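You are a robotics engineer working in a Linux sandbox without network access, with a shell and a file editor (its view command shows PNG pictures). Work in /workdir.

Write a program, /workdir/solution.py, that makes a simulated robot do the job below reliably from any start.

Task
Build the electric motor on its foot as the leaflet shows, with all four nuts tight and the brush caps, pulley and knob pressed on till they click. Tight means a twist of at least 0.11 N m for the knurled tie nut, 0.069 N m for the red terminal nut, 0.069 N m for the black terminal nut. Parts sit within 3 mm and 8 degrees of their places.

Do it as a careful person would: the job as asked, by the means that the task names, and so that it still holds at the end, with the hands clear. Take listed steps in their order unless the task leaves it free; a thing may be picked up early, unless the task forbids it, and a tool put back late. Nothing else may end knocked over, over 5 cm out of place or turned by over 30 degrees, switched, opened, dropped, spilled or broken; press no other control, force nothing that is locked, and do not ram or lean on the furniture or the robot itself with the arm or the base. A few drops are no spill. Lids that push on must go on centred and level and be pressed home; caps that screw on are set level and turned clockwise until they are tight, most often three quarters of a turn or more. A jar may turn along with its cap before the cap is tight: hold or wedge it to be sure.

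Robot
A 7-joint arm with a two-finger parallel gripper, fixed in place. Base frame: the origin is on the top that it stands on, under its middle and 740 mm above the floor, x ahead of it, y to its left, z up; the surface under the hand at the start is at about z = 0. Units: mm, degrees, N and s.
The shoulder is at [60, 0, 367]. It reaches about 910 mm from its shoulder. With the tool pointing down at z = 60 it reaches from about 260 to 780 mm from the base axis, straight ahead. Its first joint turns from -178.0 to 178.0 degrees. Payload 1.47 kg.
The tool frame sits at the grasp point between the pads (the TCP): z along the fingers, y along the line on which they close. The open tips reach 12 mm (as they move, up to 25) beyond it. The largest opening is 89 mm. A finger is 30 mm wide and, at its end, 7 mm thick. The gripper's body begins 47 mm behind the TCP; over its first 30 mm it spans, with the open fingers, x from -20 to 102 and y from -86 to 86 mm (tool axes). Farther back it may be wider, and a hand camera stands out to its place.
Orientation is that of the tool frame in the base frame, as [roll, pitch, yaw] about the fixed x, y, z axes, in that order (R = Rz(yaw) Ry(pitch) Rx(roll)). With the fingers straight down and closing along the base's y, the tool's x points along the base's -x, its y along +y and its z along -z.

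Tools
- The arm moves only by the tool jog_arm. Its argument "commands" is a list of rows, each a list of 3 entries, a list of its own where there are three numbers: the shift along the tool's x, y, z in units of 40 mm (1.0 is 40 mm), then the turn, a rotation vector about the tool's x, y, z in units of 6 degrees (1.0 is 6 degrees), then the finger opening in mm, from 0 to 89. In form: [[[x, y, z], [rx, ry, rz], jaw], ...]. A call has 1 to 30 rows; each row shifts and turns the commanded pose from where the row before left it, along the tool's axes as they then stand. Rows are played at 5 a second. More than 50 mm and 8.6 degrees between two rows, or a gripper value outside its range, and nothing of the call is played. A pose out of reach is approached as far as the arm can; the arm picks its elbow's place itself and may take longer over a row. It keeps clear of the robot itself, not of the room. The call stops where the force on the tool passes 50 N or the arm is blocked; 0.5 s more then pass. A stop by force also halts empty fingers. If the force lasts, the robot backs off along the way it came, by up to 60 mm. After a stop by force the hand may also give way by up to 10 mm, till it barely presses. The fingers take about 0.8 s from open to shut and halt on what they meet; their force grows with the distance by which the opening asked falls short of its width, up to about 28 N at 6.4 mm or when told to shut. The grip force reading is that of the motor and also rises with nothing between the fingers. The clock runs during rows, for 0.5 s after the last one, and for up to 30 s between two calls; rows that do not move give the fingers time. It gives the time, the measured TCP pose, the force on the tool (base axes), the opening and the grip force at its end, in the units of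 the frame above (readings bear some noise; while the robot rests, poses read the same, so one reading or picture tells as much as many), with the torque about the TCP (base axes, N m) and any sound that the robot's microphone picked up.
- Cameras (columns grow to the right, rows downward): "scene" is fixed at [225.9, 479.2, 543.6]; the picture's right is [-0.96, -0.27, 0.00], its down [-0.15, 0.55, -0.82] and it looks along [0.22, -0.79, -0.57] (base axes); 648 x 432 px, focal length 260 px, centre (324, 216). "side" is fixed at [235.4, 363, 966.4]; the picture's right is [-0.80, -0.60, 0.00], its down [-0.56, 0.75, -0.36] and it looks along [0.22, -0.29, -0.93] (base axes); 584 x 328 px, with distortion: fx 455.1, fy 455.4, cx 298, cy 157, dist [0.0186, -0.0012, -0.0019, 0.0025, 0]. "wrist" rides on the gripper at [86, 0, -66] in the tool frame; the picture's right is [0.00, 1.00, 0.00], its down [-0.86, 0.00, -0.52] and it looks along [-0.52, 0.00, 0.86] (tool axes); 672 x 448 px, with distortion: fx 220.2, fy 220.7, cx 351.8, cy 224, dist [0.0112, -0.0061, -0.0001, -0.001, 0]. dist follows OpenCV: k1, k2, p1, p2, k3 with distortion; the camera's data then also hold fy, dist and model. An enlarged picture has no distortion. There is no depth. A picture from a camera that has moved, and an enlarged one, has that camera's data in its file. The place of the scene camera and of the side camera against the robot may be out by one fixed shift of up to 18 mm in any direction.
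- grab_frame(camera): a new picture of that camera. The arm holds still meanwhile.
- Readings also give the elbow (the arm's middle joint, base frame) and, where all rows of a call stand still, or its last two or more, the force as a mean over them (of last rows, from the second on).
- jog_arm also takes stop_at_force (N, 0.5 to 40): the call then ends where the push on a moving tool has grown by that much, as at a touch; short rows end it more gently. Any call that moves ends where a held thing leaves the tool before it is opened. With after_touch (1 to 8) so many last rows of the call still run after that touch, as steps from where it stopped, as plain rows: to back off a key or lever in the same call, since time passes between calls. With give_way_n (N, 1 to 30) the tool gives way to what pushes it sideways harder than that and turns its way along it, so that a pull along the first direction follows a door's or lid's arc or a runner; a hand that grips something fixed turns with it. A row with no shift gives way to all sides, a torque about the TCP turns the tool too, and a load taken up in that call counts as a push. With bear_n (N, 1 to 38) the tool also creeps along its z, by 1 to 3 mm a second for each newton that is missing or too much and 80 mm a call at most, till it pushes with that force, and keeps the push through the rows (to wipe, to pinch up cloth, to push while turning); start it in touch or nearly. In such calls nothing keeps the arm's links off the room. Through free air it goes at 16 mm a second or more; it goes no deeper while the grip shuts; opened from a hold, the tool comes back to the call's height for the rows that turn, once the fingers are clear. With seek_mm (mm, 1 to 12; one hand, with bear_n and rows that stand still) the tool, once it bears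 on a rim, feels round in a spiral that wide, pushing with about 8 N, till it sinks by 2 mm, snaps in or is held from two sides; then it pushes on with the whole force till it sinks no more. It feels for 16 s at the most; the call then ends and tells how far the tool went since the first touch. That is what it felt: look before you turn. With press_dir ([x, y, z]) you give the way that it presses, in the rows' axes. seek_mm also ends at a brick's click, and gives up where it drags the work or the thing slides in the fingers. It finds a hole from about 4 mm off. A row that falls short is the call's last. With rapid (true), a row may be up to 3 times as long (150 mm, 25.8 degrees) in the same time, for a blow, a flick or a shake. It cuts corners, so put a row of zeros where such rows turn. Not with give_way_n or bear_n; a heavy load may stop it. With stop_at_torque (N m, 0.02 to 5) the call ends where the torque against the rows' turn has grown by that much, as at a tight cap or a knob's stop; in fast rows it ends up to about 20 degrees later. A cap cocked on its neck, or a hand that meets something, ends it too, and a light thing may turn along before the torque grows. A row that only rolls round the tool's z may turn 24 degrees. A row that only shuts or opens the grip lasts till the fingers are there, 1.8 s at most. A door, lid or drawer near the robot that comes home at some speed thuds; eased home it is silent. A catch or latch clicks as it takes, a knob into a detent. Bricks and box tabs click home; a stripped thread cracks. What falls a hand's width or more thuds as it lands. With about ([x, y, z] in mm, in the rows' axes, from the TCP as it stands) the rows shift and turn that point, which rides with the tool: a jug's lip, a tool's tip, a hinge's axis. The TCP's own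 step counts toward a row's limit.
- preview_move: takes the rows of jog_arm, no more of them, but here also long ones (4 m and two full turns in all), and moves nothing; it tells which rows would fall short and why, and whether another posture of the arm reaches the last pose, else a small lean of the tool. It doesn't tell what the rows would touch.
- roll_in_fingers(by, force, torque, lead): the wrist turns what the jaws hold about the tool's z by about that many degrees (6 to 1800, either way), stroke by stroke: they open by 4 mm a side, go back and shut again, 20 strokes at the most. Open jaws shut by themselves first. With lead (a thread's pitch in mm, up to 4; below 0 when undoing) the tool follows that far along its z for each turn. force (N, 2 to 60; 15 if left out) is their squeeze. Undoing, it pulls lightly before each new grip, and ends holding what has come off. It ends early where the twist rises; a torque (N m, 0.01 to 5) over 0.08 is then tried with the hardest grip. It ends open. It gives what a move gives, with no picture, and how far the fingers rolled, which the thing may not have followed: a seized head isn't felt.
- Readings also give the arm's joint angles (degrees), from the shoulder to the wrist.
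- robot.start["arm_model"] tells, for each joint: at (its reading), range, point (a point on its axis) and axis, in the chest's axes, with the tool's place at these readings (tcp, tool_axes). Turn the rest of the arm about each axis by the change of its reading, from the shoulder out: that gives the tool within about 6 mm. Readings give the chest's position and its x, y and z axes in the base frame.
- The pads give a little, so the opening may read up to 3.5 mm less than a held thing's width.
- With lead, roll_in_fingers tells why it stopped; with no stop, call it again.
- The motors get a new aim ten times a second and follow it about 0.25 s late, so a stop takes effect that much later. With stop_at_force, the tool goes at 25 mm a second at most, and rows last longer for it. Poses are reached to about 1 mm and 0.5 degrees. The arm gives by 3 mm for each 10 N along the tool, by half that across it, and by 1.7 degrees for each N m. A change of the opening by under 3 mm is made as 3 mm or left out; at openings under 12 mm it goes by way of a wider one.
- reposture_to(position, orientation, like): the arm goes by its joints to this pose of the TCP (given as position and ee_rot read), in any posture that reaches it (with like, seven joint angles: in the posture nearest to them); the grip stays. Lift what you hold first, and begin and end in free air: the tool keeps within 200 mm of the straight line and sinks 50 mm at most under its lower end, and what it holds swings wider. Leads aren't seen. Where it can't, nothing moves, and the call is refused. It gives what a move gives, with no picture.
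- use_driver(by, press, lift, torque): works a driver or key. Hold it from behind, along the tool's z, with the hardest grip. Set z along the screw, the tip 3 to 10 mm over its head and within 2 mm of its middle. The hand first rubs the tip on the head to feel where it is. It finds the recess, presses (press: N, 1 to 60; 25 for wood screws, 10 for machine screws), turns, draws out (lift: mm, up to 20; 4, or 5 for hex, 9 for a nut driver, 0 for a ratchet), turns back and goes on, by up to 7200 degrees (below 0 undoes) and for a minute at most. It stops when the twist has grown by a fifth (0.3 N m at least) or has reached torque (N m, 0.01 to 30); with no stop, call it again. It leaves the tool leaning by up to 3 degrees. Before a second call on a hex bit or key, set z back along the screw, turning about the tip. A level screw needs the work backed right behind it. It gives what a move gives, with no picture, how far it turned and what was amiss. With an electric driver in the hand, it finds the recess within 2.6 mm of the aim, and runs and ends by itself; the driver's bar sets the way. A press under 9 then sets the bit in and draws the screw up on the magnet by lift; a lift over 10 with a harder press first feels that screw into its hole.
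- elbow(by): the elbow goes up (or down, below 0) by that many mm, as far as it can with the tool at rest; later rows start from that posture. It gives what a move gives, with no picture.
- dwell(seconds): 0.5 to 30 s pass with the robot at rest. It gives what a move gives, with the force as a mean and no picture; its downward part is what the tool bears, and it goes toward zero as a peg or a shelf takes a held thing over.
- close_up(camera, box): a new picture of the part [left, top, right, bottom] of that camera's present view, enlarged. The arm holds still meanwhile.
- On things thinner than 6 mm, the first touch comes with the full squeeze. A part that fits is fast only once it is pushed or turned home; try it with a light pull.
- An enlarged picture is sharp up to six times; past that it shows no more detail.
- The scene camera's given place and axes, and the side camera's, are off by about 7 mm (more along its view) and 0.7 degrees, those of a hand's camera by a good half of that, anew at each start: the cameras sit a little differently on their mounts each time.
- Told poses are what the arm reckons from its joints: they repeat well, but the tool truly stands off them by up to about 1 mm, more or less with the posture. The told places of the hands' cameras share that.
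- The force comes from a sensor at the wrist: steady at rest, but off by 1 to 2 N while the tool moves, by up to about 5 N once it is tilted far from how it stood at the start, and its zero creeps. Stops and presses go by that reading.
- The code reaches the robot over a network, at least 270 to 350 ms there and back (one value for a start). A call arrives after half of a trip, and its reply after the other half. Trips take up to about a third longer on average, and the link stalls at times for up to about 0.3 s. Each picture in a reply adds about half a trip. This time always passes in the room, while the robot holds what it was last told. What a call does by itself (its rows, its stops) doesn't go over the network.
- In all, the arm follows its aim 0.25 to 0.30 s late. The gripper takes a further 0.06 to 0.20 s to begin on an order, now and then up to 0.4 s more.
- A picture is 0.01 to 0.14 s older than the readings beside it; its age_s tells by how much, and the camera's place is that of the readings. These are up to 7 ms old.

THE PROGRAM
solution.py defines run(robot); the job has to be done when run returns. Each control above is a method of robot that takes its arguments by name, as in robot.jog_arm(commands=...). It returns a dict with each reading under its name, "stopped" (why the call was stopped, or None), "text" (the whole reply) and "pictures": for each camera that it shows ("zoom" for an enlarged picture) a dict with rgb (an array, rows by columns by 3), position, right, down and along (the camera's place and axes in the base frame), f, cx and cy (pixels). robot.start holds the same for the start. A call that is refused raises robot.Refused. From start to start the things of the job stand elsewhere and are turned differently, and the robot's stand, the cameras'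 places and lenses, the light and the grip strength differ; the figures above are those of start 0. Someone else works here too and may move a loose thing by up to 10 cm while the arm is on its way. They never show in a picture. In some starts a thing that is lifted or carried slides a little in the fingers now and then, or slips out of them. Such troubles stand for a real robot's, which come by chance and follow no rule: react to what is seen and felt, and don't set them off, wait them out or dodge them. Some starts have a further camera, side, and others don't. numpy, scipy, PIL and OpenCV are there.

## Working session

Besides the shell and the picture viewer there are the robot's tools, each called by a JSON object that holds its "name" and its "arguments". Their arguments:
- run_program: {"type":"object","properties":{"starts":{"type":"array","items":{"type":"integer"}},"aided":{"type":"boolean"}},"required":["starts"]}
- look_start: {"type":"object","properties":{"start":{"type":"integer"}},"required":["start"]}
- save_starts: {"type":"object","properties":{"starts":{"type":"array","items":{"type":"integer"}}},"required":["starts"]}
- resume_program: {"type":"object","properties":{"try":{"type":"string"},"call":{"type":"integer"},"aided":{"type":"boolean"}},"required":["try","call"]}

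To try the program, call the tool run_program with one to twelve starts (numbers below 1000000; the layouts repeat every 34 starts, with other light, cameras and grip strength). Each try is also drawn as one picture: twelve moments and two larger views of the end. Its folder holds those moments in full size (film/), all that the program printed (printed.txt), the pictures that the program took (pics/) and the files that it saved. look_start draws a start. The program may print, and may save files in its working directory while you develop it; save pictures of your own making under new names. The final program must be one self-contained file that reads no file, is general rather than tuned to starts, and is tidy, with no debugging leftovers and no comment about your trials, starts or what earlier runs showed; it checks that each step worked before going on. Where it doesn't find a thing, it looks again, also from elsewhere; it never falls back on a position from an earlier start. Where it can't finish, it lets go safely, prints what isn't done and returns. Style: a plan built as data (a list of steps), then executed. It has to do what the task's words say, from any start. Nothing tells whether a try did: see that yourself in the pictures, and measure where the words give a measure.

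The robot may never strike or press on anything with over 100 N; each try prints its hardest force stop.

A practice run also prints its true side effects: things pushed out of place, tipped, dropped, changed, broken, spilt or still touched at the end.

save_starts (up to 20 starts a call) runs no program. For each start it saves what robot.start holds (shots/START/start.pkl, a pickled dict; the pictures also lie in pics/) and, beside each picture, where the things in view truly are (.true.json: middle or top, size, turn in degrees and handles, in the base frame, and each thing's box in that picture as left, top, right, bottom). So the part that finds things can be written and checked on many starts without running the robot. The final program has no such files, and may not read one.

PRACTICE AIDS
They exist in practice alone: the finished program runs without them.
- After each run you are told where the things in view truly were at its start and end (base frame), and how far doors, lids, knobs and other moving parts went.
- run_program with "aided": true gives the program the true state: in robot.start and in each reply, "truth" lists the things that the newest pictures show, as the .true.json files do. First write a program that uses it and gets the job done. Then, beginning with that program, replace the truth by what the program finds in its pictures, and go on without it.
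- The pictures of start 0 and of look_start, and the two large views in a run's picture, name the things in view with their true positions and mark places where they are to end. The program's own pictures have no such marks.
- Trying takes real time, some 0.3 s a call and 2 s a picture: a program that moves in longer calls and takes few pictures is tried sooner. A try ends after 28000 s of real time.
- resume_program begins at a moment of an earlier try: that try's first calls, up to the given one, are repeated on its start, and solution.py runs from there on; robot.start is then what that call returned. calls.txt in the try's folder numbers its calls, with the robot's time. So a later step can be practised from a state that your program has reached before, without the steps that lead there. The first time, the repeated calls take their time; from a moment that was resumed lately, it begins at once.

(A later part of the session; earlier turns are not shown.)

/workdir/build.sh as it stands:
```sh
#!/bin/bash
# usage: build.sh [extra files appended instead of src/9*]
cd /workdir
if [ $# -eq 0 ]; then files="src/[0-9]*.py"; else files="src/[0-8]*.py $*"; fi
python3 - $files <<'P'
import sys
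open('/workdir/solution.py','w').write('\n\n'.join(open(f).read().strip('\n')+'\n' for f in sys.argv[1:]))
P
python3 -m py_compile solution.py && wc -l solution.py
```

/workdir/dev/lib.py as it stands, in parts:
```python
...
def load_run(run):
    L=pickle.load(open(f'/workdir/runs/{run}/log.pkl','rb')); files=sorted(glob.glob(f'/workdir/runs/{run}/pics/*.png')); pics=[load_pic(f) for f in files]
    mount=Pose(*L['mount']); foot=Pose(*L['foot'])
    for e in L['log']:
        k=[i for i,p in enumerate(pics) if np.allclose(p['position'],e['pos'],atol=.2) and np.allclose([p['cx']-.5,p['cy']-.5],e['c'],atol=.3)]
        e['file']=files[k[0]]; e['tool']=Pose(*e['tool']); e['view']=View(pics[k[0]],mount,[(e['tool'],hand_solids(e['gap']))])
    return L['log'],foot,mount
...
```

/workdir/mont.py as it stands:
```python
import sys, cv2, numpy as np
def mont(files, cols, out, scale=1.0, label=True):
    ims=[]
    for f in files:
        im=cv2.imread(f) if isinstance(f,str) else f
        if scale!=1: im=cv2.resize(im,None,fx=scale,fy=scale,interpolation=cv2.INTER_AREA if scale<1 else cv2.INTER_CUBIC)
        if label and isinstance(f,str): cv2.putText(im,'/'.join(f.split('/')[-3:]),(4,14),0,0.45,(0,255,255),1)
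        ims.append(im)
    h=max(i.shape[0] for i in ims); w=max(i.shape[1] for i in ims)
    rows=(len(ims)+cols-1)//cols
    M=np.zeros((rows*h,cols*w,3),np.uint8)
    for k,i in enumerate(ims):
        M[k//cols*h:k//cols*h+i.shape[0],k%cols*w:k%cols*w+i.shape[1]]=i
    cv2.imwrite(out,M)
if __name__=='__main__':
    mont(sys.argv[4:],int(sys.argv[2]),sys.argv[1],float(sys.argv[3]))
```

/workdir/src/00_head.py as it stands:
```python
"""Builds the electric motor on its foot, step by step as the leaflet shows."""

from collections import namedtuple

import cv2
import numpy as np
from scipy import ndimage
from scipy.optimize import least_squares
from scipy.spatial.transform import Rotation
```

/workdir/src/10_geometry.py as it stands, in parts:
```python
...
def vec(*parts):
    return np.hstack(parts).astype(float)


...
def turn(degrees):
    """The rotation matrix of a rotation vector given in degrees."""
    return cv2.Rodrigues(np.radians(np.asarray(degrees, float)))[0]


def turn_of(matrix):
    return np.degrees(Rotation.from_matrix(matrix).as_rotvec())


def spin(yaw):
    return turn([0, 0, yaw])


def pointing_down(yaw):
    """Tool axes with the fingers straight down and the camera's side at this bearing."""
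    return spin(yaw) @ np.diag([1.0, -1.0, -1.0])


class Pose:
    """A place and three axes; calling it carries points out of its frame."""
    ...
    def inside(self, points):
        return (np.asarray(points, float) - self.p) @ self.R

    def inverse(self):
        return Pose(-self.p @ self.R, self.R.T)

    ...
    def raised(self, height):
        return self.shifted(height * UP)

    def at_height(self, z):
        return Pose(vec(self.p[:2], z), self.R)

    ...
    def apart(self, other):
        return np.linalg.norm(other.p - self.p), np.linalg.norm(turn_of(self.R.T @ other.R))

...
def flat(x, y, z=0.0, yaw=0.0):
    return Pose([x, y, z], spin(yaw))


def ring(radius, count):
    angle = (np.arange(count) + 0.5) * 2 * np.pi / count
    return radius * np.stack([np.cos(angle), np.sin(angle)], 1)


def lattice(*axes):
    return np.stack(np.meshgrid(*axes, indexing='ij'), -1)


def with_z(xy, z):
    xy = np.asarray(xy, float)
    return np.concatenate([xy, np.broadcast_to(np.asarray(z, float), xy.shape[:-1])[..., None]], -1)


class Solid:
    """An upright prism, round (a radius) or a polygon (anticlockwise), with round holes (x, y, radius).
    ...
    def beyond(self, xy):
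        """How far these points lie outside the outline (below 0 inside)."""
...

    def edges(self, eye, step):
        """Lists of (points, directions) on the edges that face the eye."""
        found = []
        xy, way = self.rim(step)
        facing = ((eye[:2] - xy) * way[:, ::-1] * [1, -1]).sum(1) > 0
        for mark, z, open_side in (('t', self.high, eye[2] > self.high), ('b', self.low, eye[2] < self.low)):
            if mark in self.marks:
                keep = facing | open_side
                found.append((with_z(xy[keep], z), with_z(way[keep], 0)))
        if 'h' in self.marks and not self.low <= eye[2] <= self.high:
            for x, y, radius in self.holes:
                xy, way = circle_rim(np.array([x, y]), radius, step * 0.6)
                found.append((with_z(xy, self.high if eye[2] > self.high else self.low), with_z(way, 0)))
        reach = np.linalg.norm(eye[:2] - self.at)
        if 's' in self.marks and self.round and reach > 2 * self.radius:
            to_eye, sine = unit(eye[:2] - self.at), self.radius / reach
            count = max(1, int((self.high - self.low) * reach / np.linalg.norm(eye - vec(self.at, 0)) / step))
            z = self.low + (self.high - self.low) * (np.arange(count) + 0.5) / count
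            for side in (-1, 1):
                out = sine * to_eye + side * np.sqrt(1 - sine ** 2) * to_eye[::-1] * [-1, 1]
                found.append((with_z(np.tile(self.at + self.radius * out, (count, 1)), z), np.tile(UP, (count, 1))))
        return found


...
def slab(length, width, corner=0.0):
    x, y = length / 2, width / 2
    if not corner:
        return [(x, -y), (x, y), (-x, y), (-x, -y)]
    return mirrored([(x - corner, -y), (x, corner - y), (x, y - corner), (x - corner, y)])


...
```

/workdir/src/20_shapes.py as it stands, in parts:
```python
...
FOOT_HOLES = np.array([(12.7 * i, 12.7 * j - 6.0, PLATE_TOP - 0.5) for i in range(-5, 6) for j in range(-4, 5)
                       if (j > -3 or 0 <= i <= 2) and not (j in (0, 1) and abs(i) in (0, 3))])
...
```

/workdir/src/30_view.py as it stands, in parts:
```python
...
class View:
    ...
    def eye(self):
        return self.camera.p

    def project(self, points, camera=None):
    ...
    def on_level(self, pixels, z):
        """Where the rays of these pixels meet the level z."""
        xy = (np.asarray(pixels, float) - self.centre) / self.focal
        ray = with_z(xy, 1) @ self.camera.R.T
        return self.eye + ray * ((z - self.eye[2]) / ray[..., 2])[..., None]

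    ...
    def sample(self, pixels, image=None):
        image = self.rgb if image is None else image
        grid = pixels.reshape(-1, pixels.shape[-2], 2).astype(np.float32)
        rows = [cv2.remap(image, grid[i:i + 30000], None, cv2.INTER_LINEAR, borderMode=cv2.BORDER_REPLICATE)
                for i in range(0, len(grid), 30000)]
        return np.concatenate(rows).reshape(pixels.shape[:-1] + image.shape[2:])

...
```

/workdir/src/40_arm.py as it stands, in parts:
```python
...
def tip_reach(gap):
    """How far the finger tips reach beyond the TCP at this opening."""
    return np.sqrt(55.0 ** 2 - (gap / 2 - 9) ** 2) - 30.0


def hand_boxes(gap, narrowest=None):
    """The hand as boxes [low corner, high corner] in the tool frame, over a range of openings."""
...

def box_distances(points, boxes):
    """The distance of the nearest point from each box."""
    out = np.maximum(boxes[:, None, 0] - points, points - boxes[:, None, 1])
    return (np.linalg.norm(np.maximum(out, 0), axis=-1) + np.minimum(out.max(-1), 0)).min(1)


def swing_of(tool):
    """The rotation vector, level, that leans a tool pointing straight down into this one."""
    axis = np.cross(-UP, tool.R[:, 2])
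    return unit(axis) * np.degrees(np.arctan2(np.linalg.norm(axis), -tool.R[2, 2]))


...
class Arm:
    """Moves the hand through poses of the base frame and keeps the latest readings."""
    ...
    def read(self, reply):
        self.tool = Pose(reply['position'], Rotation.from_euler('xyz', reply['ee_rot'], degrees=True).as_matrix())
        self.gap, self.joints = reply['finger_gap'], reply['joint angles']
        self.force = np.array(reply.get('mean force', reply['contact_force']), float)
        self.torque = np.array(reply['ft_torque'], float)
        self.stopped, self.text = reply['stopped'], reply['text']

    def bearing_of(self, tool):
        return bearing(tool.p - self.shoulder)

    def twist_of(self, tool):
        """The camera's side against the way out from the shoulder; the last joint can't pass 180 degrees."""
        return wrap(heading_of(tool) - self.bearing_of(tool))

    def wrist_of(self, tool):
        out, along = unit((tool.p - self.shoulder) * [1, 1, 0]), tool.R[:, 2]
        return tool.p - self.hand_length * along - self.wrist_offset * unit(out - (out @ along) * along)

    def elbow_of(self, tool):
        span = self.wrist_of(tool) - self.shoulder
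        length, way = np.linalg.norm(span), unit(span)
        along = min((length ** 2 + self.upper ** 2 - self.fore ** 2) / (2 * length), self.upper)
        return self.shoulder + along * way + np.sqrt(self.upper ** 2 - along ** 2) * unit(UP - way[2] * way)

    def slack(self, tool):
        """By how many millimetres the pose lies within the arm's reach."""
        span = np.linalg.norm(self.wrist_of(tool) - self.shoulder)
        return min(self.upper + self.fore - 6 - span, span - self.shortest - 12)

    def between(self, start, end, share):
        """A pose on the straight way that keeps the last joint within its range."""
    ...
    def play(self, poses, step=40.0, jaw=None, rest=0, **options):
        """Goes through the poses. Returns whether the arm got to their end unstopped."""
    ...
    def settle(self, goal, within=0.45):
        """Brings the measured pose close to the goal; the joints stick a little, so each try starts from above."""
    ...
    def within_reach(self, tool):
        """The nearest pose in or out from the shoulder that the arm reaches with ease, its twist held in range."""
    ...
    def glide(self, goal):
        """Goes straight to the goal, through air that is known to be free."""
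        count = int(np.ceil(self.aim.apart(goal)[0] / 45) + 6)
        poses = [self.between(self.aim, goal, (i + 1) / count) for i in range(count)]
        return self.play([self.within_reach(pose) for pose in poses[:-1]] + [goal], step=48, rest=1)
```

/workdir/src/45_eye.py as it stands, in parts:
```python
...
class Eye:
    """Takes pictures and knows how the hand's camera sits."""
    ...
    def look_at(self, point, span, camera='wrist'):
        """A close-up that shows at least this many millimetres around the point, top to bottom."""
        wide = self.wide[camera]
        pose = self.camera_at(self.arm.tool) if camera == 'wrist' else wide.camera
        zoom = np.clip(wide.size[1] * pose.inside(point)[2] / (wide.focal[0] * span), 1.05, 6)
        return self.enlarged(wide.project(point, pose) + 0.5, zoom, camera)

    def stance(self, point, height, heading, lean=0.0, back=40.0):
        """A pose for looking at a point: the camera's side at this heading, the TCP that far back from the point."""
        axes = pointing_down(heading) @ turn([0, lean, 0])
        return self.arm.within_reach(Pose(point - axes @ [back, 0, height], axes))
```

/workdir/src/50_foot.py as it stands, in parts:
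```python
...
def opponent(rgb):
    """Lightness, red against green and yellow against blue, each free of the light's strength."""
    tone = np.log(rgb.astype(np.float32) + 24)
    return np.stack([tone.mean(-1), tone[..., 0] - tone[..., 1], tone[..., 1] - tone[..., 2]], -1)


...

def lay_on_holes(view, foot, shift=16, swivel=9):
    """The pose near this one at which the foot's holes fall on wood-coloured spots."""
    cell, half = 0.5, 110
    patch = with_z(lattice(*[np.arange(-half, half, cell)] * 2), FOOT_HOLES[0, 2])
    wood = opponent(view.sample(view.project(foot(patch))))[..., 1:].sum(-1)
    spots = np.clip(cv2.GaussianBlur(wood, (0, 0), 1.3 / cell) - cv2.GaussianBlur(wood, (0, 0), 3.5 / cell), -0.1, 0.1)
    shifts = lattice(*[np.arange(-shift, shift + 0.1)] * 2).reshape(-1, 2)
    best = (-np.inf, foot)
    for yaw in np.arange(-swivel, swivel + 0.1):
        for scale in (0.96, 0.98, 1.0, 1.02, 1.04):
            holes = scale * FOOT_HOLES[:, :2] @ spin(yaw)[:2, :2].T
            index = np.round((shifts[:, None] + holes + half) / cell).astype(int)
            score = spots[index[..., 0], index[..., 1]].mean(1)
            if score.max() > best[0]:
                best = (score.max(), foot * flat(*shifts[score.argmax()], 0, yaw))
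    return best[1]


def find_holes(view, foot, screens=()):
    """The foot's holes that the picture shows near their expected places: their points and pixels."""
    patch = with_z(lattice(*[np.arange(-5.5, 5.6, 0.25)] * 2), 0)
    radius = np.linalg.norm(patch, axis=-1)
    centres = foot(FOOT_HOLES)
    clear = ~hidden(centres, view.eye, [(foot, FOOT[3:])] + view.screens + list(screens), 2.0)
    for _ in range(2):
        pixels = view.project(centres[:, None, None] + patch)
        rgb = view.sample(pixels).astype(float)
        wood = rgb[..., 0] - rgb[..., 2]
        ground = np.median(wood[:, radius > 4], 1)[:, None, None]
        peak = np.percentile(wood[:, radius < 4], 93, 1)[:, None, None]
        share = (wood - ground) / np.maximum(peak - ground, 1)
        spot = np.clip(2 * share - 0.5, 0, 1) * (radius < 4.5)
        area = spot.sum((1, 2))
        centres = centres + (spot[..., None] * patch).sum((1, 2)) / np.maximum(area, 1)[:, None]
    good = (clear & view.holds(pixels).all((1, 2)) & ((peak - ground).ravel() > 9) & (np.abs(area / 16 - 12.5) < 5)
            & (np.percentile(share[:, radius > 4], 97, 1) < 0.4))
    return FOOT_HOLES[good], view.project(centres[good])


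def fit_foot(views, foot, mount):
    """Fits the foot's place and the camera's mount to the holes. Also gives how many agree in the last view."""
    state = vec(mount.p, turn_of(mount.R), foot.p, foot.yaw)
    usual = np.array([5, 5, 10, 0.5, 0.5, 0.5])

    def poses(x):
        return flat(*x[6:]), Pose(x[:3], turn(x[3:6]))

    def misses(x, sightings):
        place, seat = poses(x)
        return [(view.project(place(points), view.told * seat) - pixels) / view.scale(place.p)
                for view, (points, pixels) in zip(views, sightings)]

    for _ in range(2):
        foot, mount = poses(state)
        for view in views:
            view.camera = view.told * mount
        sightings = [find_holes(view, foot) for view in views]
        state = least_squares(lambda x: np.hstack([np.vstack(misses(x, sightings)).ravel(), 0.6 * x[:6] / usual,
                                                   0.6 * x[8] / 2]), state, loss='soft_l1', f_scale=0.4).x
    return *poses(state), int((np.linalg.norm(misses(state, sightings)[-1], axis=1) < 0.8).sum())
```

```bash
cd /workdir; python3 - <<'E'
s=open('src/50_foot.py').read()
a=s.index('def lay_on_holes'); b=s.index('def find_holes')
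s=s[:a]+'''def lay_on_holes(view, foot):
    """The pose near this one that has the bearing on a brass spot and the holes on wood-coloured ones."""
    cell, half = 0.5, 90
    near = lattice(*[np.arange(-36.0, 37)] * 2)
    rgb = cv2.GaussianBlur(view.sample(view.project(foot(with_z(near, 22)))).astype(np.float32), (0, 0), 5)
    foot = foot * flat(*near.reshape(-1, 2)[(rgb[..., 1] - rgb[..., 2]).argmax()])
    patch = with_z(lattice(*[np.arange(-half, half, cell)] * 2), FOOT_HOLES[0, 2])
    wood = opponent(view.sample(view.project(foot(patch))))[..., 1:].sum(-1)
    spots = np.clip(cv2.GaussianBlur(wood, (0, 0), 1.3 / cell) - cv2.GaussianBlur(wood, (0, 0), 3.5 / cell), -0.1, 0.1)
    shifts = lattice(*[np.arange(-5, 5.1, 0.5)] * 2).reshape(-1, 2)
    best = (-np.inf, foot)
    for yaw in np.arange(-9, 9.1):
        for scale in np.arange(0.92, 1.09, 0.02):
            holes = scale * FOOT_HOLES[:, :2] @ spin(yaw)[:2, :2].T
            index = np.clip(np.round((shifts[:, None] + holes + half) / cell).astype(int), 0, len(spots) - 1)
            score = spots[index[..., 0], index[..., 1]].mean(1)
            if score.max() > best[0]:
                best = (score.max(), foot * flat(*shifts[score.argmax()], 0, yaw))
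    return best[1]


'''+s[b:]
a=s.index('def fit_foot')
s=s[:a]+'''def fit_foot(views, foot, mount):
    """Fits the foot's place and the camera's mount to the holes. Also gives how many holes agree in each view."""
    state = vec(mount.p, turn_of(mount.R), foot.p, foot.yaw)
    usual = np.array([5, 5, 10, 0.5, 0.5, 0.5])

    def poses(x):
        return flat(*x[6:]), Pose(x[:3], turn(x[3:6]))

    def misses(x, sightings):
        place, seat = poses(x)
        return [(view.project(place(points), view.told * seat) - pixels) / view.scale(place.p)
                for view, (points, pixels) in zip(views, sightings)]

    for rough in (True, False):
        foot, mount = poses(state)
        for view in views:
            view.camera = view.told * mount
        sightings = [find_holes(view, lay_on_holes(view, foot) if rough else foot) for view in views]
        state = least_squares(lambda x: np.hstack([np.vstack(misses(x, sightings)).ravel(), 0.6 * x[:6] / usual,
                                                   0.6 * x[8] / 2]), state, loss='soft_l1', f_scale=0.4).x
    return *poses(state), [int((np.linalg.norm(miss, axis=1) < 0.9).sum()) for miss in misses(state, sightings)]
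'''
open('src/50_foot.py','w').write(s)
E
cat > dev/t2.py <<'E'
exec(open('/workdir/dev/lib.py').read())
import time
for n in (1,6,16,17,20,22,27,30):
    log,foot,mount=load_run(f'010_start{n}')
    V=[e['view'] for e in log[:6]]
    foot=flat(*foot.p[:2]+[15,-12],0,foot.yaw+4) if n!=1 else flat(433,-153,0,0)
    t=time.time(); foot,m,k=fit_foot(V[:1],foot,Pose()); foot,m,k=fit_foot(V,foot,m); print(n,k,foot.p,round(foot.yaw,2),m.p,turn_of(m.R),round(time.time()-t,1))
    for v in V:
        v.camera=v.told*m; P,U=find_holes(v,foot); d=foot.inside(v.on_level(U,foot(P)[0,2]))-P; print('   ',d.mean(0)[:2],d.std(0)[:2],end='')
    print()
    L=pickle.load(open(f'runs/010_start{n}/log.pkl','rb')); L['foot']=(foot.p,foot.R); L['mount']=(m.p,m.R); pickle.dump(L,open(f'runs/010_start{n}/log.pkl','wb'))
E
python3 dev/t2.py
```

```text
1 [67, 63, 65, 58, 56, 64] [ 450.18 -153.35   -1.26] 0.09 [ 6.06 -1.17  5.42] [-0.21  0.14  0.04] 1.7
    [-0.  0.] [0.03 0.05]    [0.01 0.07] [0.04 0.05]    [0.01 0.  ] [0.04 0.06]    [ 0.08 -0.1 ] [0.06 0.06]    [0.   0.05] [0.09 0.12]    [-0.05 -0.05] [0.05 0.1 ]
6 [68, 63, 68, 64, 61, 63] [500.06 296.57  -0.81] -0.26 [-1.05  0.79 -0.77] [ 0.15 -0.34  0.01] 1.6
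    [-0.02 -0.01] [0.07 0.09]    [-0.16  0.05] [0.06 0.12]    [0.05 0.07] [0.05 0.07]    [-0.08 -0.13] [0.06 0.1 ]    [ 0.04 -0.24] [0.12 0.08]    [0.11 0.31] [0.11 0.12]
16 [64, 63, 67, 64, 60, 63] [491.92 143.39  -1.2 ] -135.01 [ 1.17 -1.05  6.4 ] [-0.26 -0.44  0.65] 1.9
    [0.02 0.04] [0.06 0.07]    [0.06 0.11] [0.07 0.1 ]    [ 0.09 -0.07] [0.04 0.06]    [-0.13 -0.14] [0.06 0.08]    [0.19 0.1 ] [0.17 0.08]    [-0.09  0.03] [0.04 0.08]
17 [59, 56, 57, 62, 67, 65] [492.5  144.02  -0.7 ] -135.29 [1.18 0.18 2.97] [-0.05  0.19  0.18] 1.6
    [-0.02 -0.02] [0.03 0.05]    [ 0.01 -0.03] [0.08 0.08]    [0.02 0.11] [0.04 0.07]    [ 0.01 -0.02] [0.04 0.09]    [-0.14 -0.16] [0.06 0.17]    [0.15 0.02] [0.05 0.12]
20 [63, 61, 68, 66, 62, 65] [399.54 297.91  -0.97] -0.81 [-1.36  1.91 -7.67] [ 0.06 -0.24  0.34] 1.7
    [-0.05 -0.01] [0.04 0.06]    [-0.18  0.02] [0.11 0.15]    [ 0.19 -0.08] [0.06 0.08]    [0.02 0.12] [0.07 0.12]    [-0.19 -0.12] [0.14 0.08]    [0.06 0.11] [0.05 0.07]
22 [65, 60, 67, 65, 63, 64] [449.76 296.67   0.68] -0.38 [ 2.57  2.07 -0.67] [-0.04  0.29  0.65] 1.7
    [-0.   -0.03] [0.05 0.06]    [-0.04 -0.07] [0.07 0.1 ]    [-0.02  0.12] [0.04 0.08]    [ 0.01 -0.08] [0.06 0.12]    [ 0.12 -0.14] [0.16 0.08]    [-0.07  0.19] [0.04 0.07]
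27 [63, 60, 64, 67, 65, 64] [ 297.12 -449.51   -1.4 ] -90.07 [ -3.49   4.41 -10.11] [-0.13 -0.02  0.25] 1.9
    [ 0.04 -0.04] [0.04 0.05]    [ 0.06 -0.16] [0.07 0.06]    [-0.12  0.02] [0.04 0.06]    [-0.1  0.2] [0.06 0.08]    [ 0.13 -0.25] [0.09 0.14]    [-0.01  0.07] [0.05 0.11]
30 [63, 60, 68, 59, 61, 62] [500.28 296.07  -0.75] 0.26 [-0.27  3.63 -1.72] [ 0.03  0.45 -0.26] 1.5
    [ 0.04 -0.01] [0.04 0.05]    [-0.01  0.06] [0.05 0.09]    [-0.14  0.05] [0.07 0.07]    [ 0.06 -0.24] [0.05 0.1 ]    [0.14 0.02] [0.14 0.09]    [0.02 0.04] [0.05 0.07]
```

```bash
cd /workdir; python3 mont.py v/a.png 6 0.5 $(for n in $(seq 0 33); do ls shots/$n/pics/*scene.png; done)
```

```text
(no output)
```

View /workdir/v/a.png

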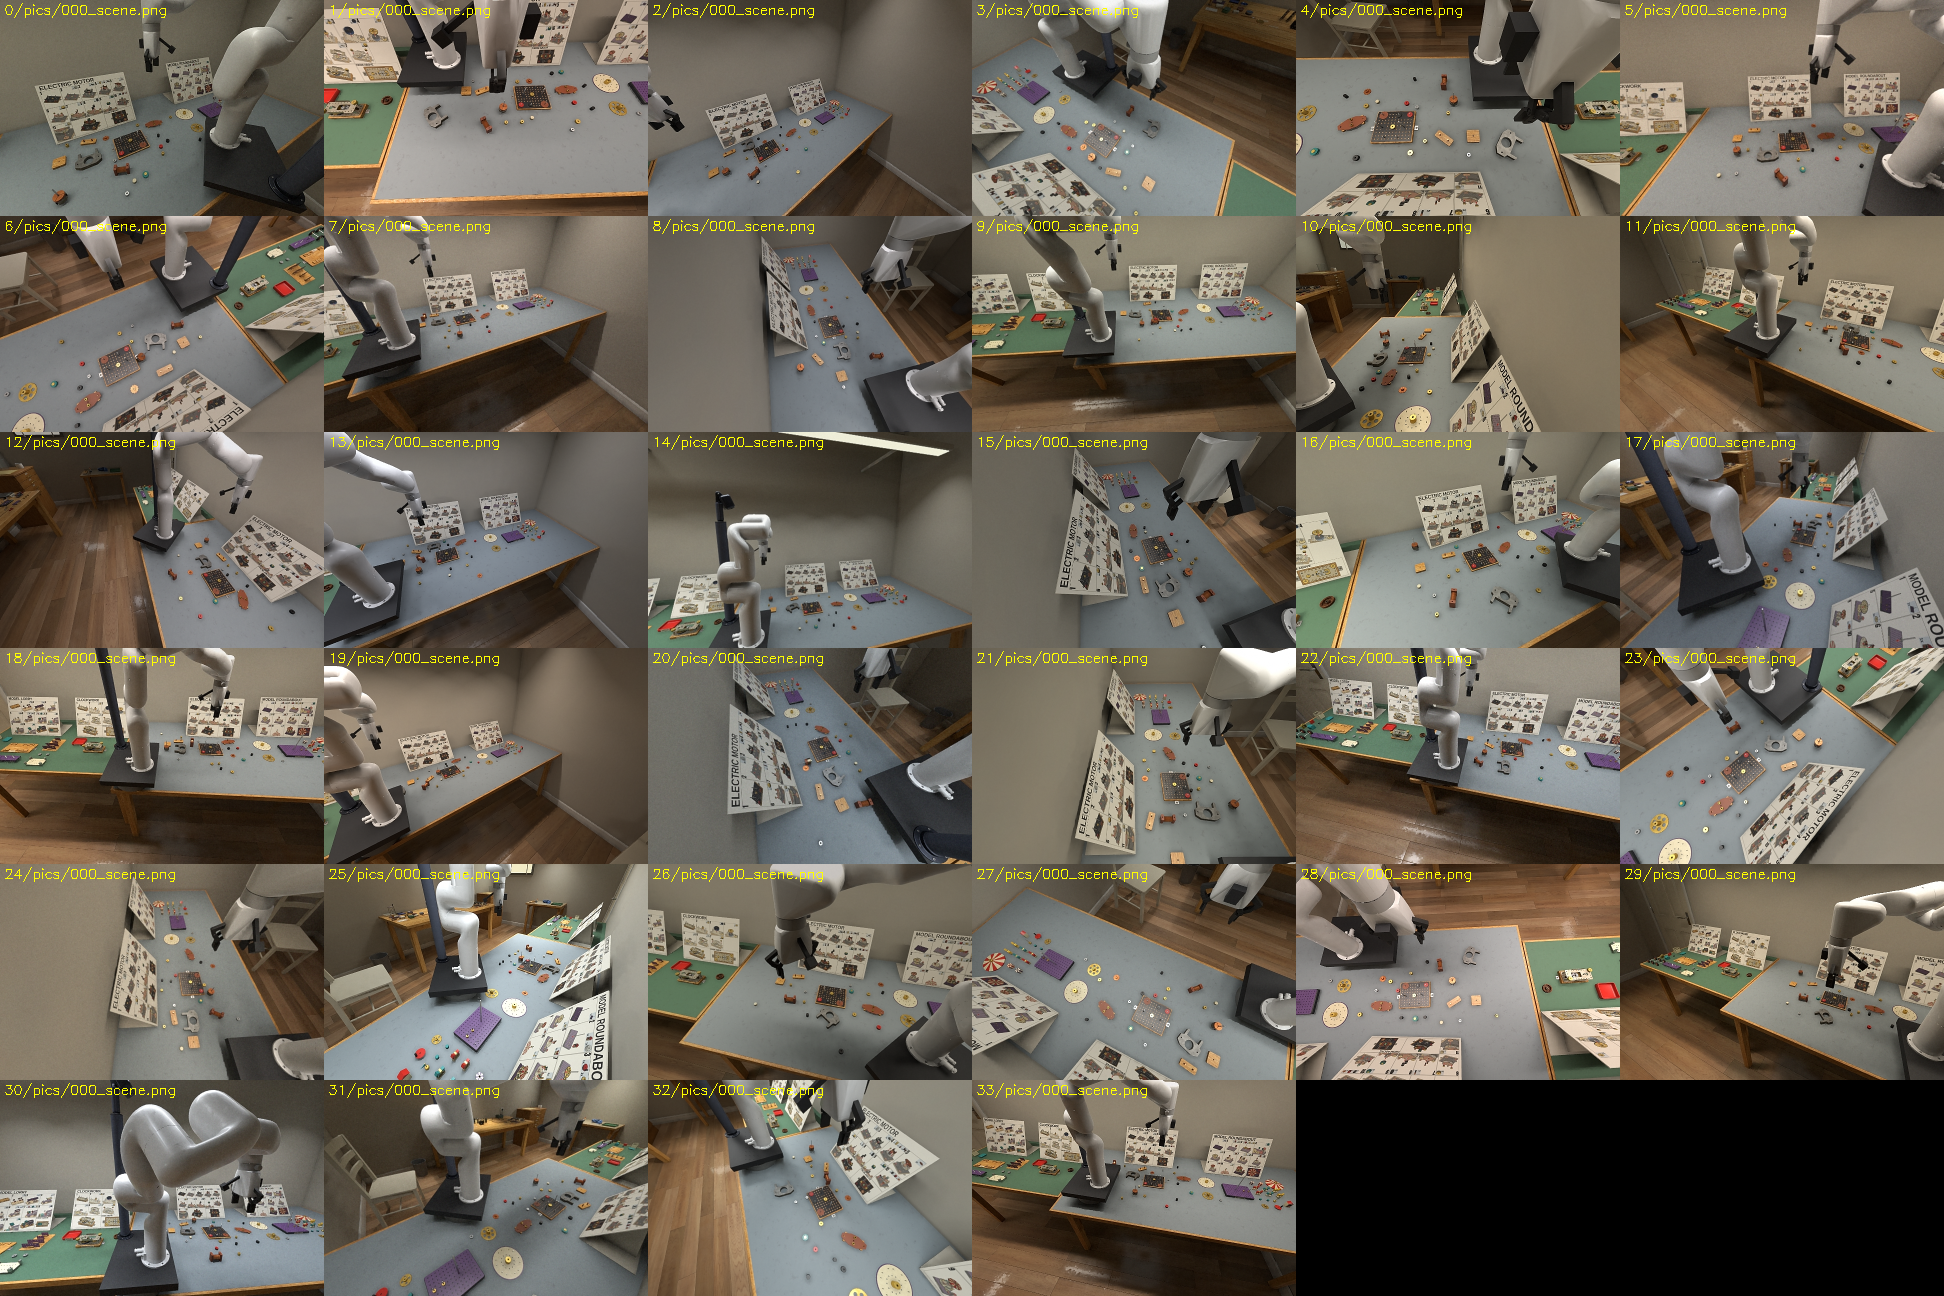

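```bash
cd /workdir
python3 - <<'E'
s=open('src/10_geometry.py').read()
s=s.replace('''    def edges(self, eye, step):
        """Lists''','''    def skin(self, step):
        """Points all over its outside."""
        low, high = self.corners.min(0), self.corners.max(0)
        face = lattice(*[spread(a, b, step) for a, b in zip(low, high)]).reshape(-1, 2)
        face = face[self.beyond(face) < 0.01]
        rim = self.rim(step)[0]
        return np.vstack([with_z(face, self.low), with_z(face, self.high)]
                         + [with_z(rim, z) for z in spread(self.low, self.high, step)])

    def edges(self, eye, step):
        """Lists''')
s=s.replace('''def with_z(xy, z):''','''def spread(low, high, step):
    return np.linspace(low, high, int(np.ceil((high - low) / step)) + 1)


def with_z(xy, z):''')
open('src/10_geometry.py','w').write(s)
s=open('src/40_arm.py').read()
a=s.index('def box_distances'); b=s.index('def swing_of')
s=s[:a]+'''@lru_cache(maxsize=None)
def hand_points(gap, narrowest):
    """Points on those faces of the hand that can meet something under it."""
    points = []
    for low, high in hand_boxes(gap, narrowest):
        step = 2.0 if high[2] > -20 else 3.8 if high[2] > -130 else 9.0
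        x, y, z = [spread(a, b, step) for a, b in zip(low, high)]
        points += [lattice(x, y, z[-1:]).reshape(-1, 3), lattice(x[[0, -1]], y, z[::2]).reshape(-1, 3)]
    return np.vstack(points)


'''+s[b:]
open('src/40_arm.py','w').write(s)
s=open('src/00_head.py').read()
s=s.replace("from collections import namedtuple\n","from collections import namedtuple\nfrom functools import lru_cache\n")
open('src/00_head.py','w').write(s)
E
cat > src/60_room.py <<'E'
# ---------------------------------------------------------------- room for the hand

SKY = 330.0
STAND = [Solid(slab(290, 370), 0, 105, (0, 50)), Solid(85, 0, 450, (60, 0)), Solid(45, 0, 900, (-100, 190))]


class Relief:
    """How high things stand around the foot, millimetre by millimetre."""

    CORNER, SIZE, MARGINS = np.array([-640, -520]), (1280, 1040), (0, 1.5, 3, 6, 12)

    def __init__(self, foot, ground, bodies):
        """ground holds the heights of what has no model, bodies are (pose, solids) pairs."""
        self.foot = foot
        heights = ground.copy()
        for pose, solids in bodies:
            place = foot.inverse() * pose
            for solid in solids:
                if place.lean < 5:
                    outline = (place(with_z(solid.corners, solid.high))[:, :2] - self.CORNER) * 8
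                    cover = cv2.fillPoly(np.zeros(self.SIZE, np.uint8), [outline[:, ::-1].astype(np.int32)], 1, shift=3)
                    np.maximum(heights, place.p[2] + solid.high, out=heights, where=cover > 0)
                else:
                    points = place(solid.skin(0.7))
                    np.maximum.at(heights, self.cells(points), points[:, 2])
        self.levels = [cv2.dilate(heights, disc(margin)) for margin in self.MARGINS]

    def cells(self, points):
        return tuple(np.clip(np.round(points[:, :2] - self.CORNER).astype(int), 0, np.array(self.SIZE) - 1).T)

    def room(self, points, headroom=0.4):
        """The widest margin that is free around these points; below 0, how deep they reach into something."""
        points = self.foot.inside(points)
        cells, lowest = self.cells(points), points[:, 2] - headroom
        for margin, level in zip(self.MARGINS[::-1], self.levels[::-1]):
            depth = (level[cells] - lowest).max()
            if depth <= 0:
                return margin
        return -depth


def disc(radius):
    span = np.arange(-np.floor(radius), radius + 0.01)
    return (np.linalg.norm(lattice(span, span), axis=-1) <= radius + 0.3).astype(np.uint8)


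def plan_route(arm, relief, goal, body):
    """Poses up, across and down to the goal, no higher than it takes to carry the body's points clear."""
    def lifted(pose, height):
        return [arm.within_reach(pose.at_height(z)) for z in spread(pose.p[2], height, 25)[1:]]

    def room_of(poses, headroom):
        return min([relief.room(np.vstack([pose(body), arm.forearm_of(pose)]), headroom) for pose in poses] + [12])

    start, best = arm.aim, None
    ends = min(room_of([start, goal], 0.4), 6)
    lowest = max(start.p[2], goal.p[2])
    for height in spread(lowest, max(lowest, SKY), 15):
        up, down = lifted(start, height), lifted(goal, height)[::-1]
        first, last = (up or [start])[-1], (down or [goal])[0]
        count = int(max(first.apart(last)[0] / 15, abs(arm.twist_of(first) - arm.twist_of(last)) / 8)) + 1
        across = [arm.within_reach(arm.between(first, last, (i + 1) / (count + 1))) for i in range(count)]
        lack = max(ends - room_of(up + down, 0.4), 12 - room_of(across, 9))
        if best is None or lack < best[0]:
            best = (lack, up + up[-1:] + across[1::2] + down[:1] + down + [goal])
        if lack <= 0:
            break
    return best[1]
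E
python3 - <<'E'
s=open('/workdir/src/40_arm.py').read()
s=s.replace('''    def slack(self, tool):''','''    def forearm_of(self, tool):
        """Points along the underside of the forearm."""
        wrist = self.wrist_of(tool)
        line = wrist + np.linspace(0, 1, 12)[:, None] * (self.elbow_of(tool) - wrist)
        return (line[:, None] + np.vstack([with_z(ring(55, 8), -25), [0, 0, -60]])).reshape(-1, 3)

    def slack(self, tool):''')
s=s.replace("self.stopped, self.text = reply['stopped'], reply['text']","self.elbow, self.stopped, self.text = np.array(reply['elbow']), reply['stopped'], reply['text']")
s+='''
    def straighten(self):
        """Takes the posture with the elbow in the upright plane through shoulder and hand."""
        goal = self.within_reach(self.aim)
        out = self.bearing_of(goal)
        upper = self.elbow_of(goal) - self.shoulder
        forward = np.degrees(np.arctan2(upper @ spin(out)[:, 0], upper[2])) - 10
        self.read(self.robot.reposture_to(position=goal.p.tolist(), like=[out, forward, 0, 115, 0, 65, -self.twist_of(goal)],
                                          orientation=Rotation.from_matrix(goal.R).as_euler('xyz', degrees=True).tolist()))
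        self.aim = self.tool

    def raise_elbow(self):
        sag = self.elbow_of(self.tool)[2] - self.elbow[2]
        if abs(self.joints[2]) > 20 and sag > 3:
            self.read(self.robot.elbow(by=round(sag + 10)))
'''
open('/workdir/src/40_arm.py','w').write(s)
E
cat > dev/common.py <<'E'
import pickle, os, time, json, glob
np.set_printoptions(precision=2,suppress=True,linewidth=200)
class Spy:
    """logs calls; counts them"""
    Refused=None
    def __init__(s,robot,n=0): s.r=robot; s.start=robot.start; s.Refused=robot.Refused; s.n=n; s.log=open('calls_full.txt','w')
    def __getattr__(s,name):
        f=getattr(s.r,name)
        def g(**k):
            r=f(**k); s.n+=1
            s.log.write('#%d %s %s\n'%(s.n,name,{a:(b if a!='commands' else len(b)) for a,b in k.items()}))
            if 'position' in r: s.log.write('   '+' | '.join(l for l in r['text'].split('\n') if not l.startswith('chest') and not l.startswith('truth'))[:900]+'\n')
            s.log.flush(); return r
        return g
def save_state(name,spy,**objs):
    class P(pickle.Pickler):
        def persistent_id(s,o):
            if o is spy: return 'robot'
            if isinstance(o,type) and o.__module__==Pose.__module__: return 'cls:'+o.__name__
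    with open(f'state_{name}.pkl','wb') as f: P(f).dump(dict(objs,n=spy.n))
    print('STATE',name,'call',spy.n)
def load_state(path,spy):
    class U(pickle.Unpickler):
        def persistent_load(s,p): return spy if p=='robot' else globals()[p[4:]]
    d=U(open(path,'rb')).load(); spy.n=d['n']; return d
def note(tag,view,items=()):
    im=view.rgb[:,:,::-1].copy()
    for it in items:
        pts,n=view.edges(it[1],it[0],1.0)
        for u in view.project(it[0](pts)): cv2.circle(im,tuple(np.round(u*8).astype(int)),7,it[2] if len(it)>2 else (0,255,0),-1,cv2.LINE_AA,3)
    note.n=getattr(note,'n',0)+1; os.makedirs('o',exist_ok=True); cv2.imwrite('o/%03d_%s.jpg'%(note.n,tag.replace(' ','_')),im)
E
cat > dev/e2.py <<'E'
def run(robot):
    robot=Spy(robot); arm=Arm(robot); eye=Eye(robot,arm)
    foot=flat(493,72.6,0,-135)
    arm.play([arm.tool.at_height(380)]); arm.straighten(); print(arm.joints,arm.tool.p,arm.elbow,arm.elbow_of(arm.tool))
    out=arm.bearing_of(foot); top=foot([0,0,14]); side=np.sign(arm.twist_of(arm.tool)); views=[]
    for h,tw,lean in ((SKY-14,100,0),(150,100,0),(170,50,20),(150,0,0),(170,-50,-20),(150,-100,0)):
        ok=arm.glide(eye.stance(top,h,out+side*tw,lean,0 if h>200 else -20)); print(ok,np.round(arm.joints),arm.elbow,arm.elbow_of(arm.tool))
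        arm.raise_elbow(); print('    ',np.round(arm.joints),arm.elbow,arm.tool.p-arm.aim.p)
        views.append(eye.look_at(top,170))
        if len(views) in (1,6): foot,eye.mount,n=fit_foot(views,foot,eye.mount); print(n,foot.p,foot.yaw,eye.mount.p)
    arm.play([arm.tool.at_height(170)])
    save_state('cal',robot,arm=arm,eye=eye,foot=foot)
    # touch tests
    for name,p,z in (('table',(0,-120),0),('plate',(0,25),14)):
        tool=Pose(foot([*p,z+60]),pointing_down(foot.yaw+90)); arm.glide(tool.at_height(170)); arm.play([tool],jaw=14,rest=3)
        t=tool.raised(-60+tip_reach(14)+4); arm.play([t],rest=2); arm.settle(t); f0=arm.force.copy()
        for i in range(7):
            arm.play([Pose(t.p-[0,0,i+1],t.R)],rest=3); print(name,'tip z over surface %.2f'%(foot.inside(arm.tool.p)[2]-tip_reach(arm.gap)-z),'abs %.2f'%(arm.tool.p[2]-tip_reach(arm.gap)-z),'F',arm.force-f0,arm.gap)
        arm.play([tool.at_height(170)])
    # precision of moves
    rng=np.random.default_rng(0); base=Pose(foot([0,0,130]),pointing_down(foot.yaw+90))
    for i in range(8):
        g=Pose(base.p+rng.normal(0,25,3)*[1,1,.2],spin(rng.normal(0,30))@base.R); arm.play([g.raised(15),g],rest=2); e=arm.tool.p-g.p; a=g.apart(arm.tool)[1]; n=robot.n; arm.settle(g); print('err',e,round(a,2),'->',arm.tool.p-g.p,round(g.apart(arm.tool)[1],2),robot.n-n)
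        for k in range(2):
            arm.play([arm.aim.raised(-8)],step=2,rest=1,stop_at_force=5); print('      down',arm.tool.p-g.p,arm.force,arm.stopped)
E
./build.sh dev/common.py dev/e2.py
```

```text
881 solution.py
```

{"name": "run_program", "arguments": {"starts": [0]}}

```text
start 0: the program ran to its end; ended at 138 s after 78 calls; force stops 0; side effects: none; picture: runs/011_start0/film.png
truly, at the start (base frame, mm): steel spacer middle [511.0, 187.0, 6.0], turned -116.0 degrees; brass spacer middle [315.0, 92.0, 8.0], turned 31.0 degrees; steel spacer middle [393.0, 292.0, 6.0], turned 119.0 degrees; brass spacer middle [784.0, 182.0, 8.0], turned 110.0 degrees; field core middle [627.0, 214.0, 9.0], turned -136.0 degrees; field coil middle [453.0, 221.0, 22.0], turned -155.0 degrees; motor armature middle [602.0, 372.0, 43.0], turned 165.0 degrees; brush plate middle [425.0, -96.0, 15.0], turned -143.0 degrees; copper switch wheel middle [635.0, 82.0, 6.0], turned 75.0 degrees; knurled tie nut middle [515.0, -57.0, 5.0], turned -95.0 degrees; knurled tie nut middle [343.0, -189.0, 5.0], turned -62.0 degrees; brush cap middle [370.0, -12.0, 8.0], turned 119.0 degrees; brush cap middle [151.0, -48.0, 8.0], turned -77.0 degrees; teal motor pulley middle [356.0, 206.0, 7.0], turned 145.0 degrees; cream switch knob middle [388.0, 243.0, 7.0], turned 17.0 degrees; red terminal nut middle [336.0, 53.0, 6.0], turned 26.0 degrees
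truly, at the end (base frame, mm): steel spacer middle [511.0, 187.0, 6.0], turned -116.0 degrees; brass spacer middle [315.0, 92.0, 8.0], turned 31.0 degrees; steel spacer middle [393.0, 292.0, 6.0], turned 119.0 degrees; brass spacer middle [784.0, 182.0, 8.0], turned 110.0 degrees; field core middle [627.0, 214.0, 9.0], turned -136.0 degrees; field coil middle [453.0, 221.0, 22.0], turned -155.0 degrees; motor armature middle [602.0, 372.0, 43.0], turned 165.0 degrees; brush plate middle [425.0, -96.0, 15.0], turned -143.0 degrees; carbon brush middle [717.0, 141.0, 16.0], turned -153.0 degrees; carbon brush middle [683.0, 124.0, 16.0], turned -153.0 degrees; copper switch wheel middle [635.0, 82.0, 6.0], turned 75.0 degrees; knurled tie nut middle [515.0, -57.0, 5.0], turned -95.0 degrees; knurled tie nut middle [343.0, -189.0, 5.0], turned -62.0 degrees; brush cap middle [370.0, -12.0, 8.0], turned 119.0 degrees; brush cap middle [151.0, -48.0, 8.0], turned -77.0 degrees; teal motor pulley middle [356.0, 206.0, 7.0], turned 145.0 degrees
5. -12.  36. -88.] [165.9 -14.  645. ] [158.63  21.11 647.27]
     [-24.  12.  36. 135. -12.  36. -88.] [165.9 -14.  645. ] [-0.09 -0.41  0.  ]
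[69, 65, 67, 66, 60, 63] [492.94  72.8   -0.09] -135.25986692807695 [  0.17   2.76 -11.84]
STATE cal call 16
table tip z over surface 3.13 abs 3.04 F [0.21 0.12 0.  ] 14.0
table tip z over surface 1.93 abs 1.84 F [0.17 0.09 0.07] 14.0
table tip z over surface 0.93 abs 0.84 F [0.22 0.15 0.17] 14.0
table tip z over surface 0.43 abs 0.34 F [ 0.02 -0.09  1.74] 14.0
table tip z over surface 0.43 abs 0.34 F [-0.21 -0.2   3.34] 14.0
table tip z over surface 0.43 abs 0.34 F [-1.99 -1.17  9.15] 14.0
table tip z over surface 0.42 abs 0.33 F [-2.77 -1.54 11.94] 14.4
plate tip z over surface 2.63 abs 2.54 F [-0.26 -0.04  0.26] 14.0
plate tip z over surface 1.93 abs 1.84 F [-0.3   0.09  0.31] 14.0
plate tip z over surface 0.83 abs 0.74 F [-0.37 -0.03  0.29] 14.0
plate tip z over surface 0.53 abs 0.44 F [-1.05  0.11  2.7 ] 14.0
plate tip z over surface 0.43 abs 0.34 F [-2.4   0.06  5.74] 14.0
plate tip z over surface 0.43 abs 0.34 F [-1.63  0.27  7.08] 14.0
plate tip z over surface 0.43 abs 0.34 F [-3.78 -0.03 12.07] 14.0
err [-0.38  0.3  -1.71] 0.42 -> [-0.18  0.1  -0.31] 0.23 2
      down [ 0.12 -0.2  -8.41] [ 0.  -0.2 -0.2] None
      down [  0.12   0.1  -16.71] [ 0.   0.  -0.2] None
err [0.56 0.16 0.27] 0.56 -> [0.16 0.26 0.67] 0.27 3
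      down [-0.04  0.26 -7.63] [0.1 0.  0. ] None
      down [  0.16   0.36 -15.33] [-0.1  0.1 -0.1] None
err [ 0.16  0.14 -0.19] 0.22 -> [ 0.16  0.14 -0.19] 0.22 0
      down [ 0.26  0.04 -8.29] [-0.1  0.1 -0.1] None
      down [ -0.54   0.34 -15.79] [-0.3  0.   0.1] None
err [-0.31 -0.13  0.32] 0.21 -> [-0.31 -0.13  0.32] 0.21 0
      down [-0.51  0.17 -8.08] [ 0.1 -0.1 -0.2] None
      down [ -0.41  -0.13 -15.88] [-0.1  0.1 -0.2] None
err [ 0.07 -0.49  0.13] 0.18 -> [ 0.07  0.21 -0.17] 0.18 2
      down [-0.43  0.61 -8.87] [-0.1  0.   0. ] None
      down [ -0.63   0.01 -16.17] [ 0.1  0.  -0.1] None
err [-0.52  0.14  0.52] 0.24 -> [0.28 0.34 0.02] 0.21 2
      down [ 0.18 -0.26 -8.18] [-0.1  0.1 -0.1] None
      down [  0.08   0.14 -15.98] [-0.2 -0.1  0.1] None
err [ 0.48 -0.45  0.11] 0.46 -> [-0.12 -0.05 -0.09] 0.32 1
      down [-0.12  0.15 -8.19] [ 0.   0.1 -0.2] None
      down [ -0.12  -0.25 -16.29] [-0.2  0.  -0.1] None
err [-0.49 -0.2   0.04] 0.33 -> [ 0.21 -0.3   0.04] 0.28 3
      down [-0.09 -0.4  -7.76] [-0.3  0.1 -0.2] None
      down [ -0.29   0.2  -15.56] [-0.2  0.1  0.1] None
```

```bash
cd /workdir; head -18 runs/011_start0/printed.txt; head -12 runs/011_start0/calls_full.txt | cut -c1-400
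```

```text
[-28.8, -14.0, 6.9, 122.8, 1.9, 71.0, 138.3] [ 439.2 -146.   379.7] [ 45.1  14.9 664.1] [ 41.96   7.17 664.15]
True [-10.  -6.  19. 123.   2.  63.  98.] [ 80.9  13.8 664. ] [ 82.62   3.88 663.93]
     [-10.  -6.  19. 123.   2.  63.  98.] [ 80.9  13.8 664. ] [ 0.23  0.   -0.22]
[69] [493.5   71.55  -0.25] -135.3713187859334 [ -0.     0.83 -12.17]
True [-10.  10.  17. 135.  -5.  35. 101.] [162.   -2.9 646.9] [160.39  12.34 647.16]
     [-10.  10.  17. 135.  -5.  35. 101.] [162.   -2.9 646.9] [ 0.35 -0.08 -0.22]
True [ -2.   1.  20. 146. -40.  28.  93.] [114.9  15.8 658.9] [117.14  28.04 657.96]
     [ -2.   1.  20. 146. -40.  28.  93.] [114.9  15.8 658.9] [ 0.54  0.34 -0.44]
True [-14.  14.  24. 130.  -9.  37.   7.] [180.1  -9.1 639.1] [176.02  19.32 640.67]
     [-14.  14.  24. 130.  -9.  37.   7.] [180.1  -9.1 639.1] [ 0.43 -0.08  0.23]
True [ -4.  32.  29. 105. -28.  68. -20.] [253.1  14.1 593.1] [230.15  74.85 599.81]
     [  1.  30.  23. 105. -25.  66. -22.] [247.8  25.1 595.9] [0.17 0.   0.27]
True [-24.  12.  36. 135. -12.  36. -88.] [165.9 -14.  645. ] [158.63  21.11 647.27]
     [-24.  12.  36. 135. -12.  36. -88.] [165.9 -14.  645. ] [-0.09 -0.41  0.  ]
[69, 65, 67, 66, 60, 63] [492.94  72.8   -0.09] -135.25986692807695 [  0.17   2.76 -11.84]
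STATE cal call 16
table tip z over surface 3.13 abs 3.04 F [0.21 0.12 0.  ] 14.0
table tip z over surface 1.93 abs 1.84 F [0.17 0.09 0.07] 14.0
#1 jog_arm {'commands': 2}
   time: 1.1 | position: [439.3, -146.0, 379.7] | ee_rot: [180.0, 0.1, 179.9] | contact_force: [-0.2, 0.0, -0.4] | ft_torque: [-0.01, -0.01, 0.0] | finger_gap: 88.8 | gripper_force: 0.0 | joint angles: [-51.6, -15.8, 27.2, 122.6, 7.6, 71.5, 152.4] | elbow: [57.1, 41.9, 661.9] | joints allow a turn about the tool's z of: [70.0, -340.0]
#2 reposture_to {'position': [439.6, -145.925, 379.925], 'like': [-21.050918398977586, np.float64(-13.65609572387892), 0, 115, 0, 65, 140.00000000000003], 'orientation': [-179.96748592997014, 0.09456657025635128, -161.0508915667668]}
   time: 2.6 | position: [439.2, -146.0, 379.7] | ee_rot: [180.0, 0.2, -161.0] | contact_force: [0.0, 0.0, 0.0] | ft_torque: [0.01, 0.0, 0.0] | finger_gap: 88.8 | gripper_force: 0.1 | joint angles: [-28.8, -14.0, 6.9, 122.8, 1.9, 71.0, 138.3] | elbow: [45.1, 14.9, 664.1]
#3 jog_arm {'commands': 13}
   time: 6.0 | position: [493.3, 72.6, 329.7] | ee_rot: [-179.9, -0.1, -90.3] | contact_force: [0.2, -0.1, -0.2] | ft_torque: [0.01, 0.02, -0.01] | finger_gap: 88.8 | gripper_force: 0.1 | joint angles: [-10.1, -6.1, 19.0, 122.9, 2.1, 62.8, 98.1] | elbow: [80.9, 13.8, 664.0] | joints allow a turn about the tool's z of: [80.0, -270.0]
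#4 close_up {'camera': 'wrist', 'box': [276.85, 100.5, 428.05, 201.3]}
#5 jog_arm {'commands': 11}
   time: 9.8 | position: [493.3, 52.5, 163.7] | ee_rot: [-180.0, -0.1, -90.4] | contact_force: [-0.1, 0.0, 0.2] | ft_torque: [0.01, -0.02, 0.01] | finger_gap: 88.8 | gripper_force: 0.1 | joint angles: [-10.0, 10.1, 16.8, 135.4, -5.2, 35.0, 101.2] | elbow: [162.0, -2.9, 646.9] | joints allow a turn about the tool's z of: [80.0, -310.0]
#6 close_up {'camera': 'wrist', 'box': [240.95, 131.44, 464.11, 280.21]}
#7 jog_arm {'commands': 9}
   time: 12.9 | position: [463.8, 98.6, 180.0] | ee_rot: [-180.0, -20.0, -40.6] | contact_force: [-0.2, 0.0, -0.3] | ft_torque: [-0.01, -0.05, 0.0] | finger_gap: 88.8 | gripper_force: 0.1 | joint angles: [-1.9, 0.9, 19.7, 146.3, -39.7, 27.7, 93.0] | elbow: [114.9, 15.8, 658.9] | joints allow a turn about the tool's z of: [80.0, -260.0]
```

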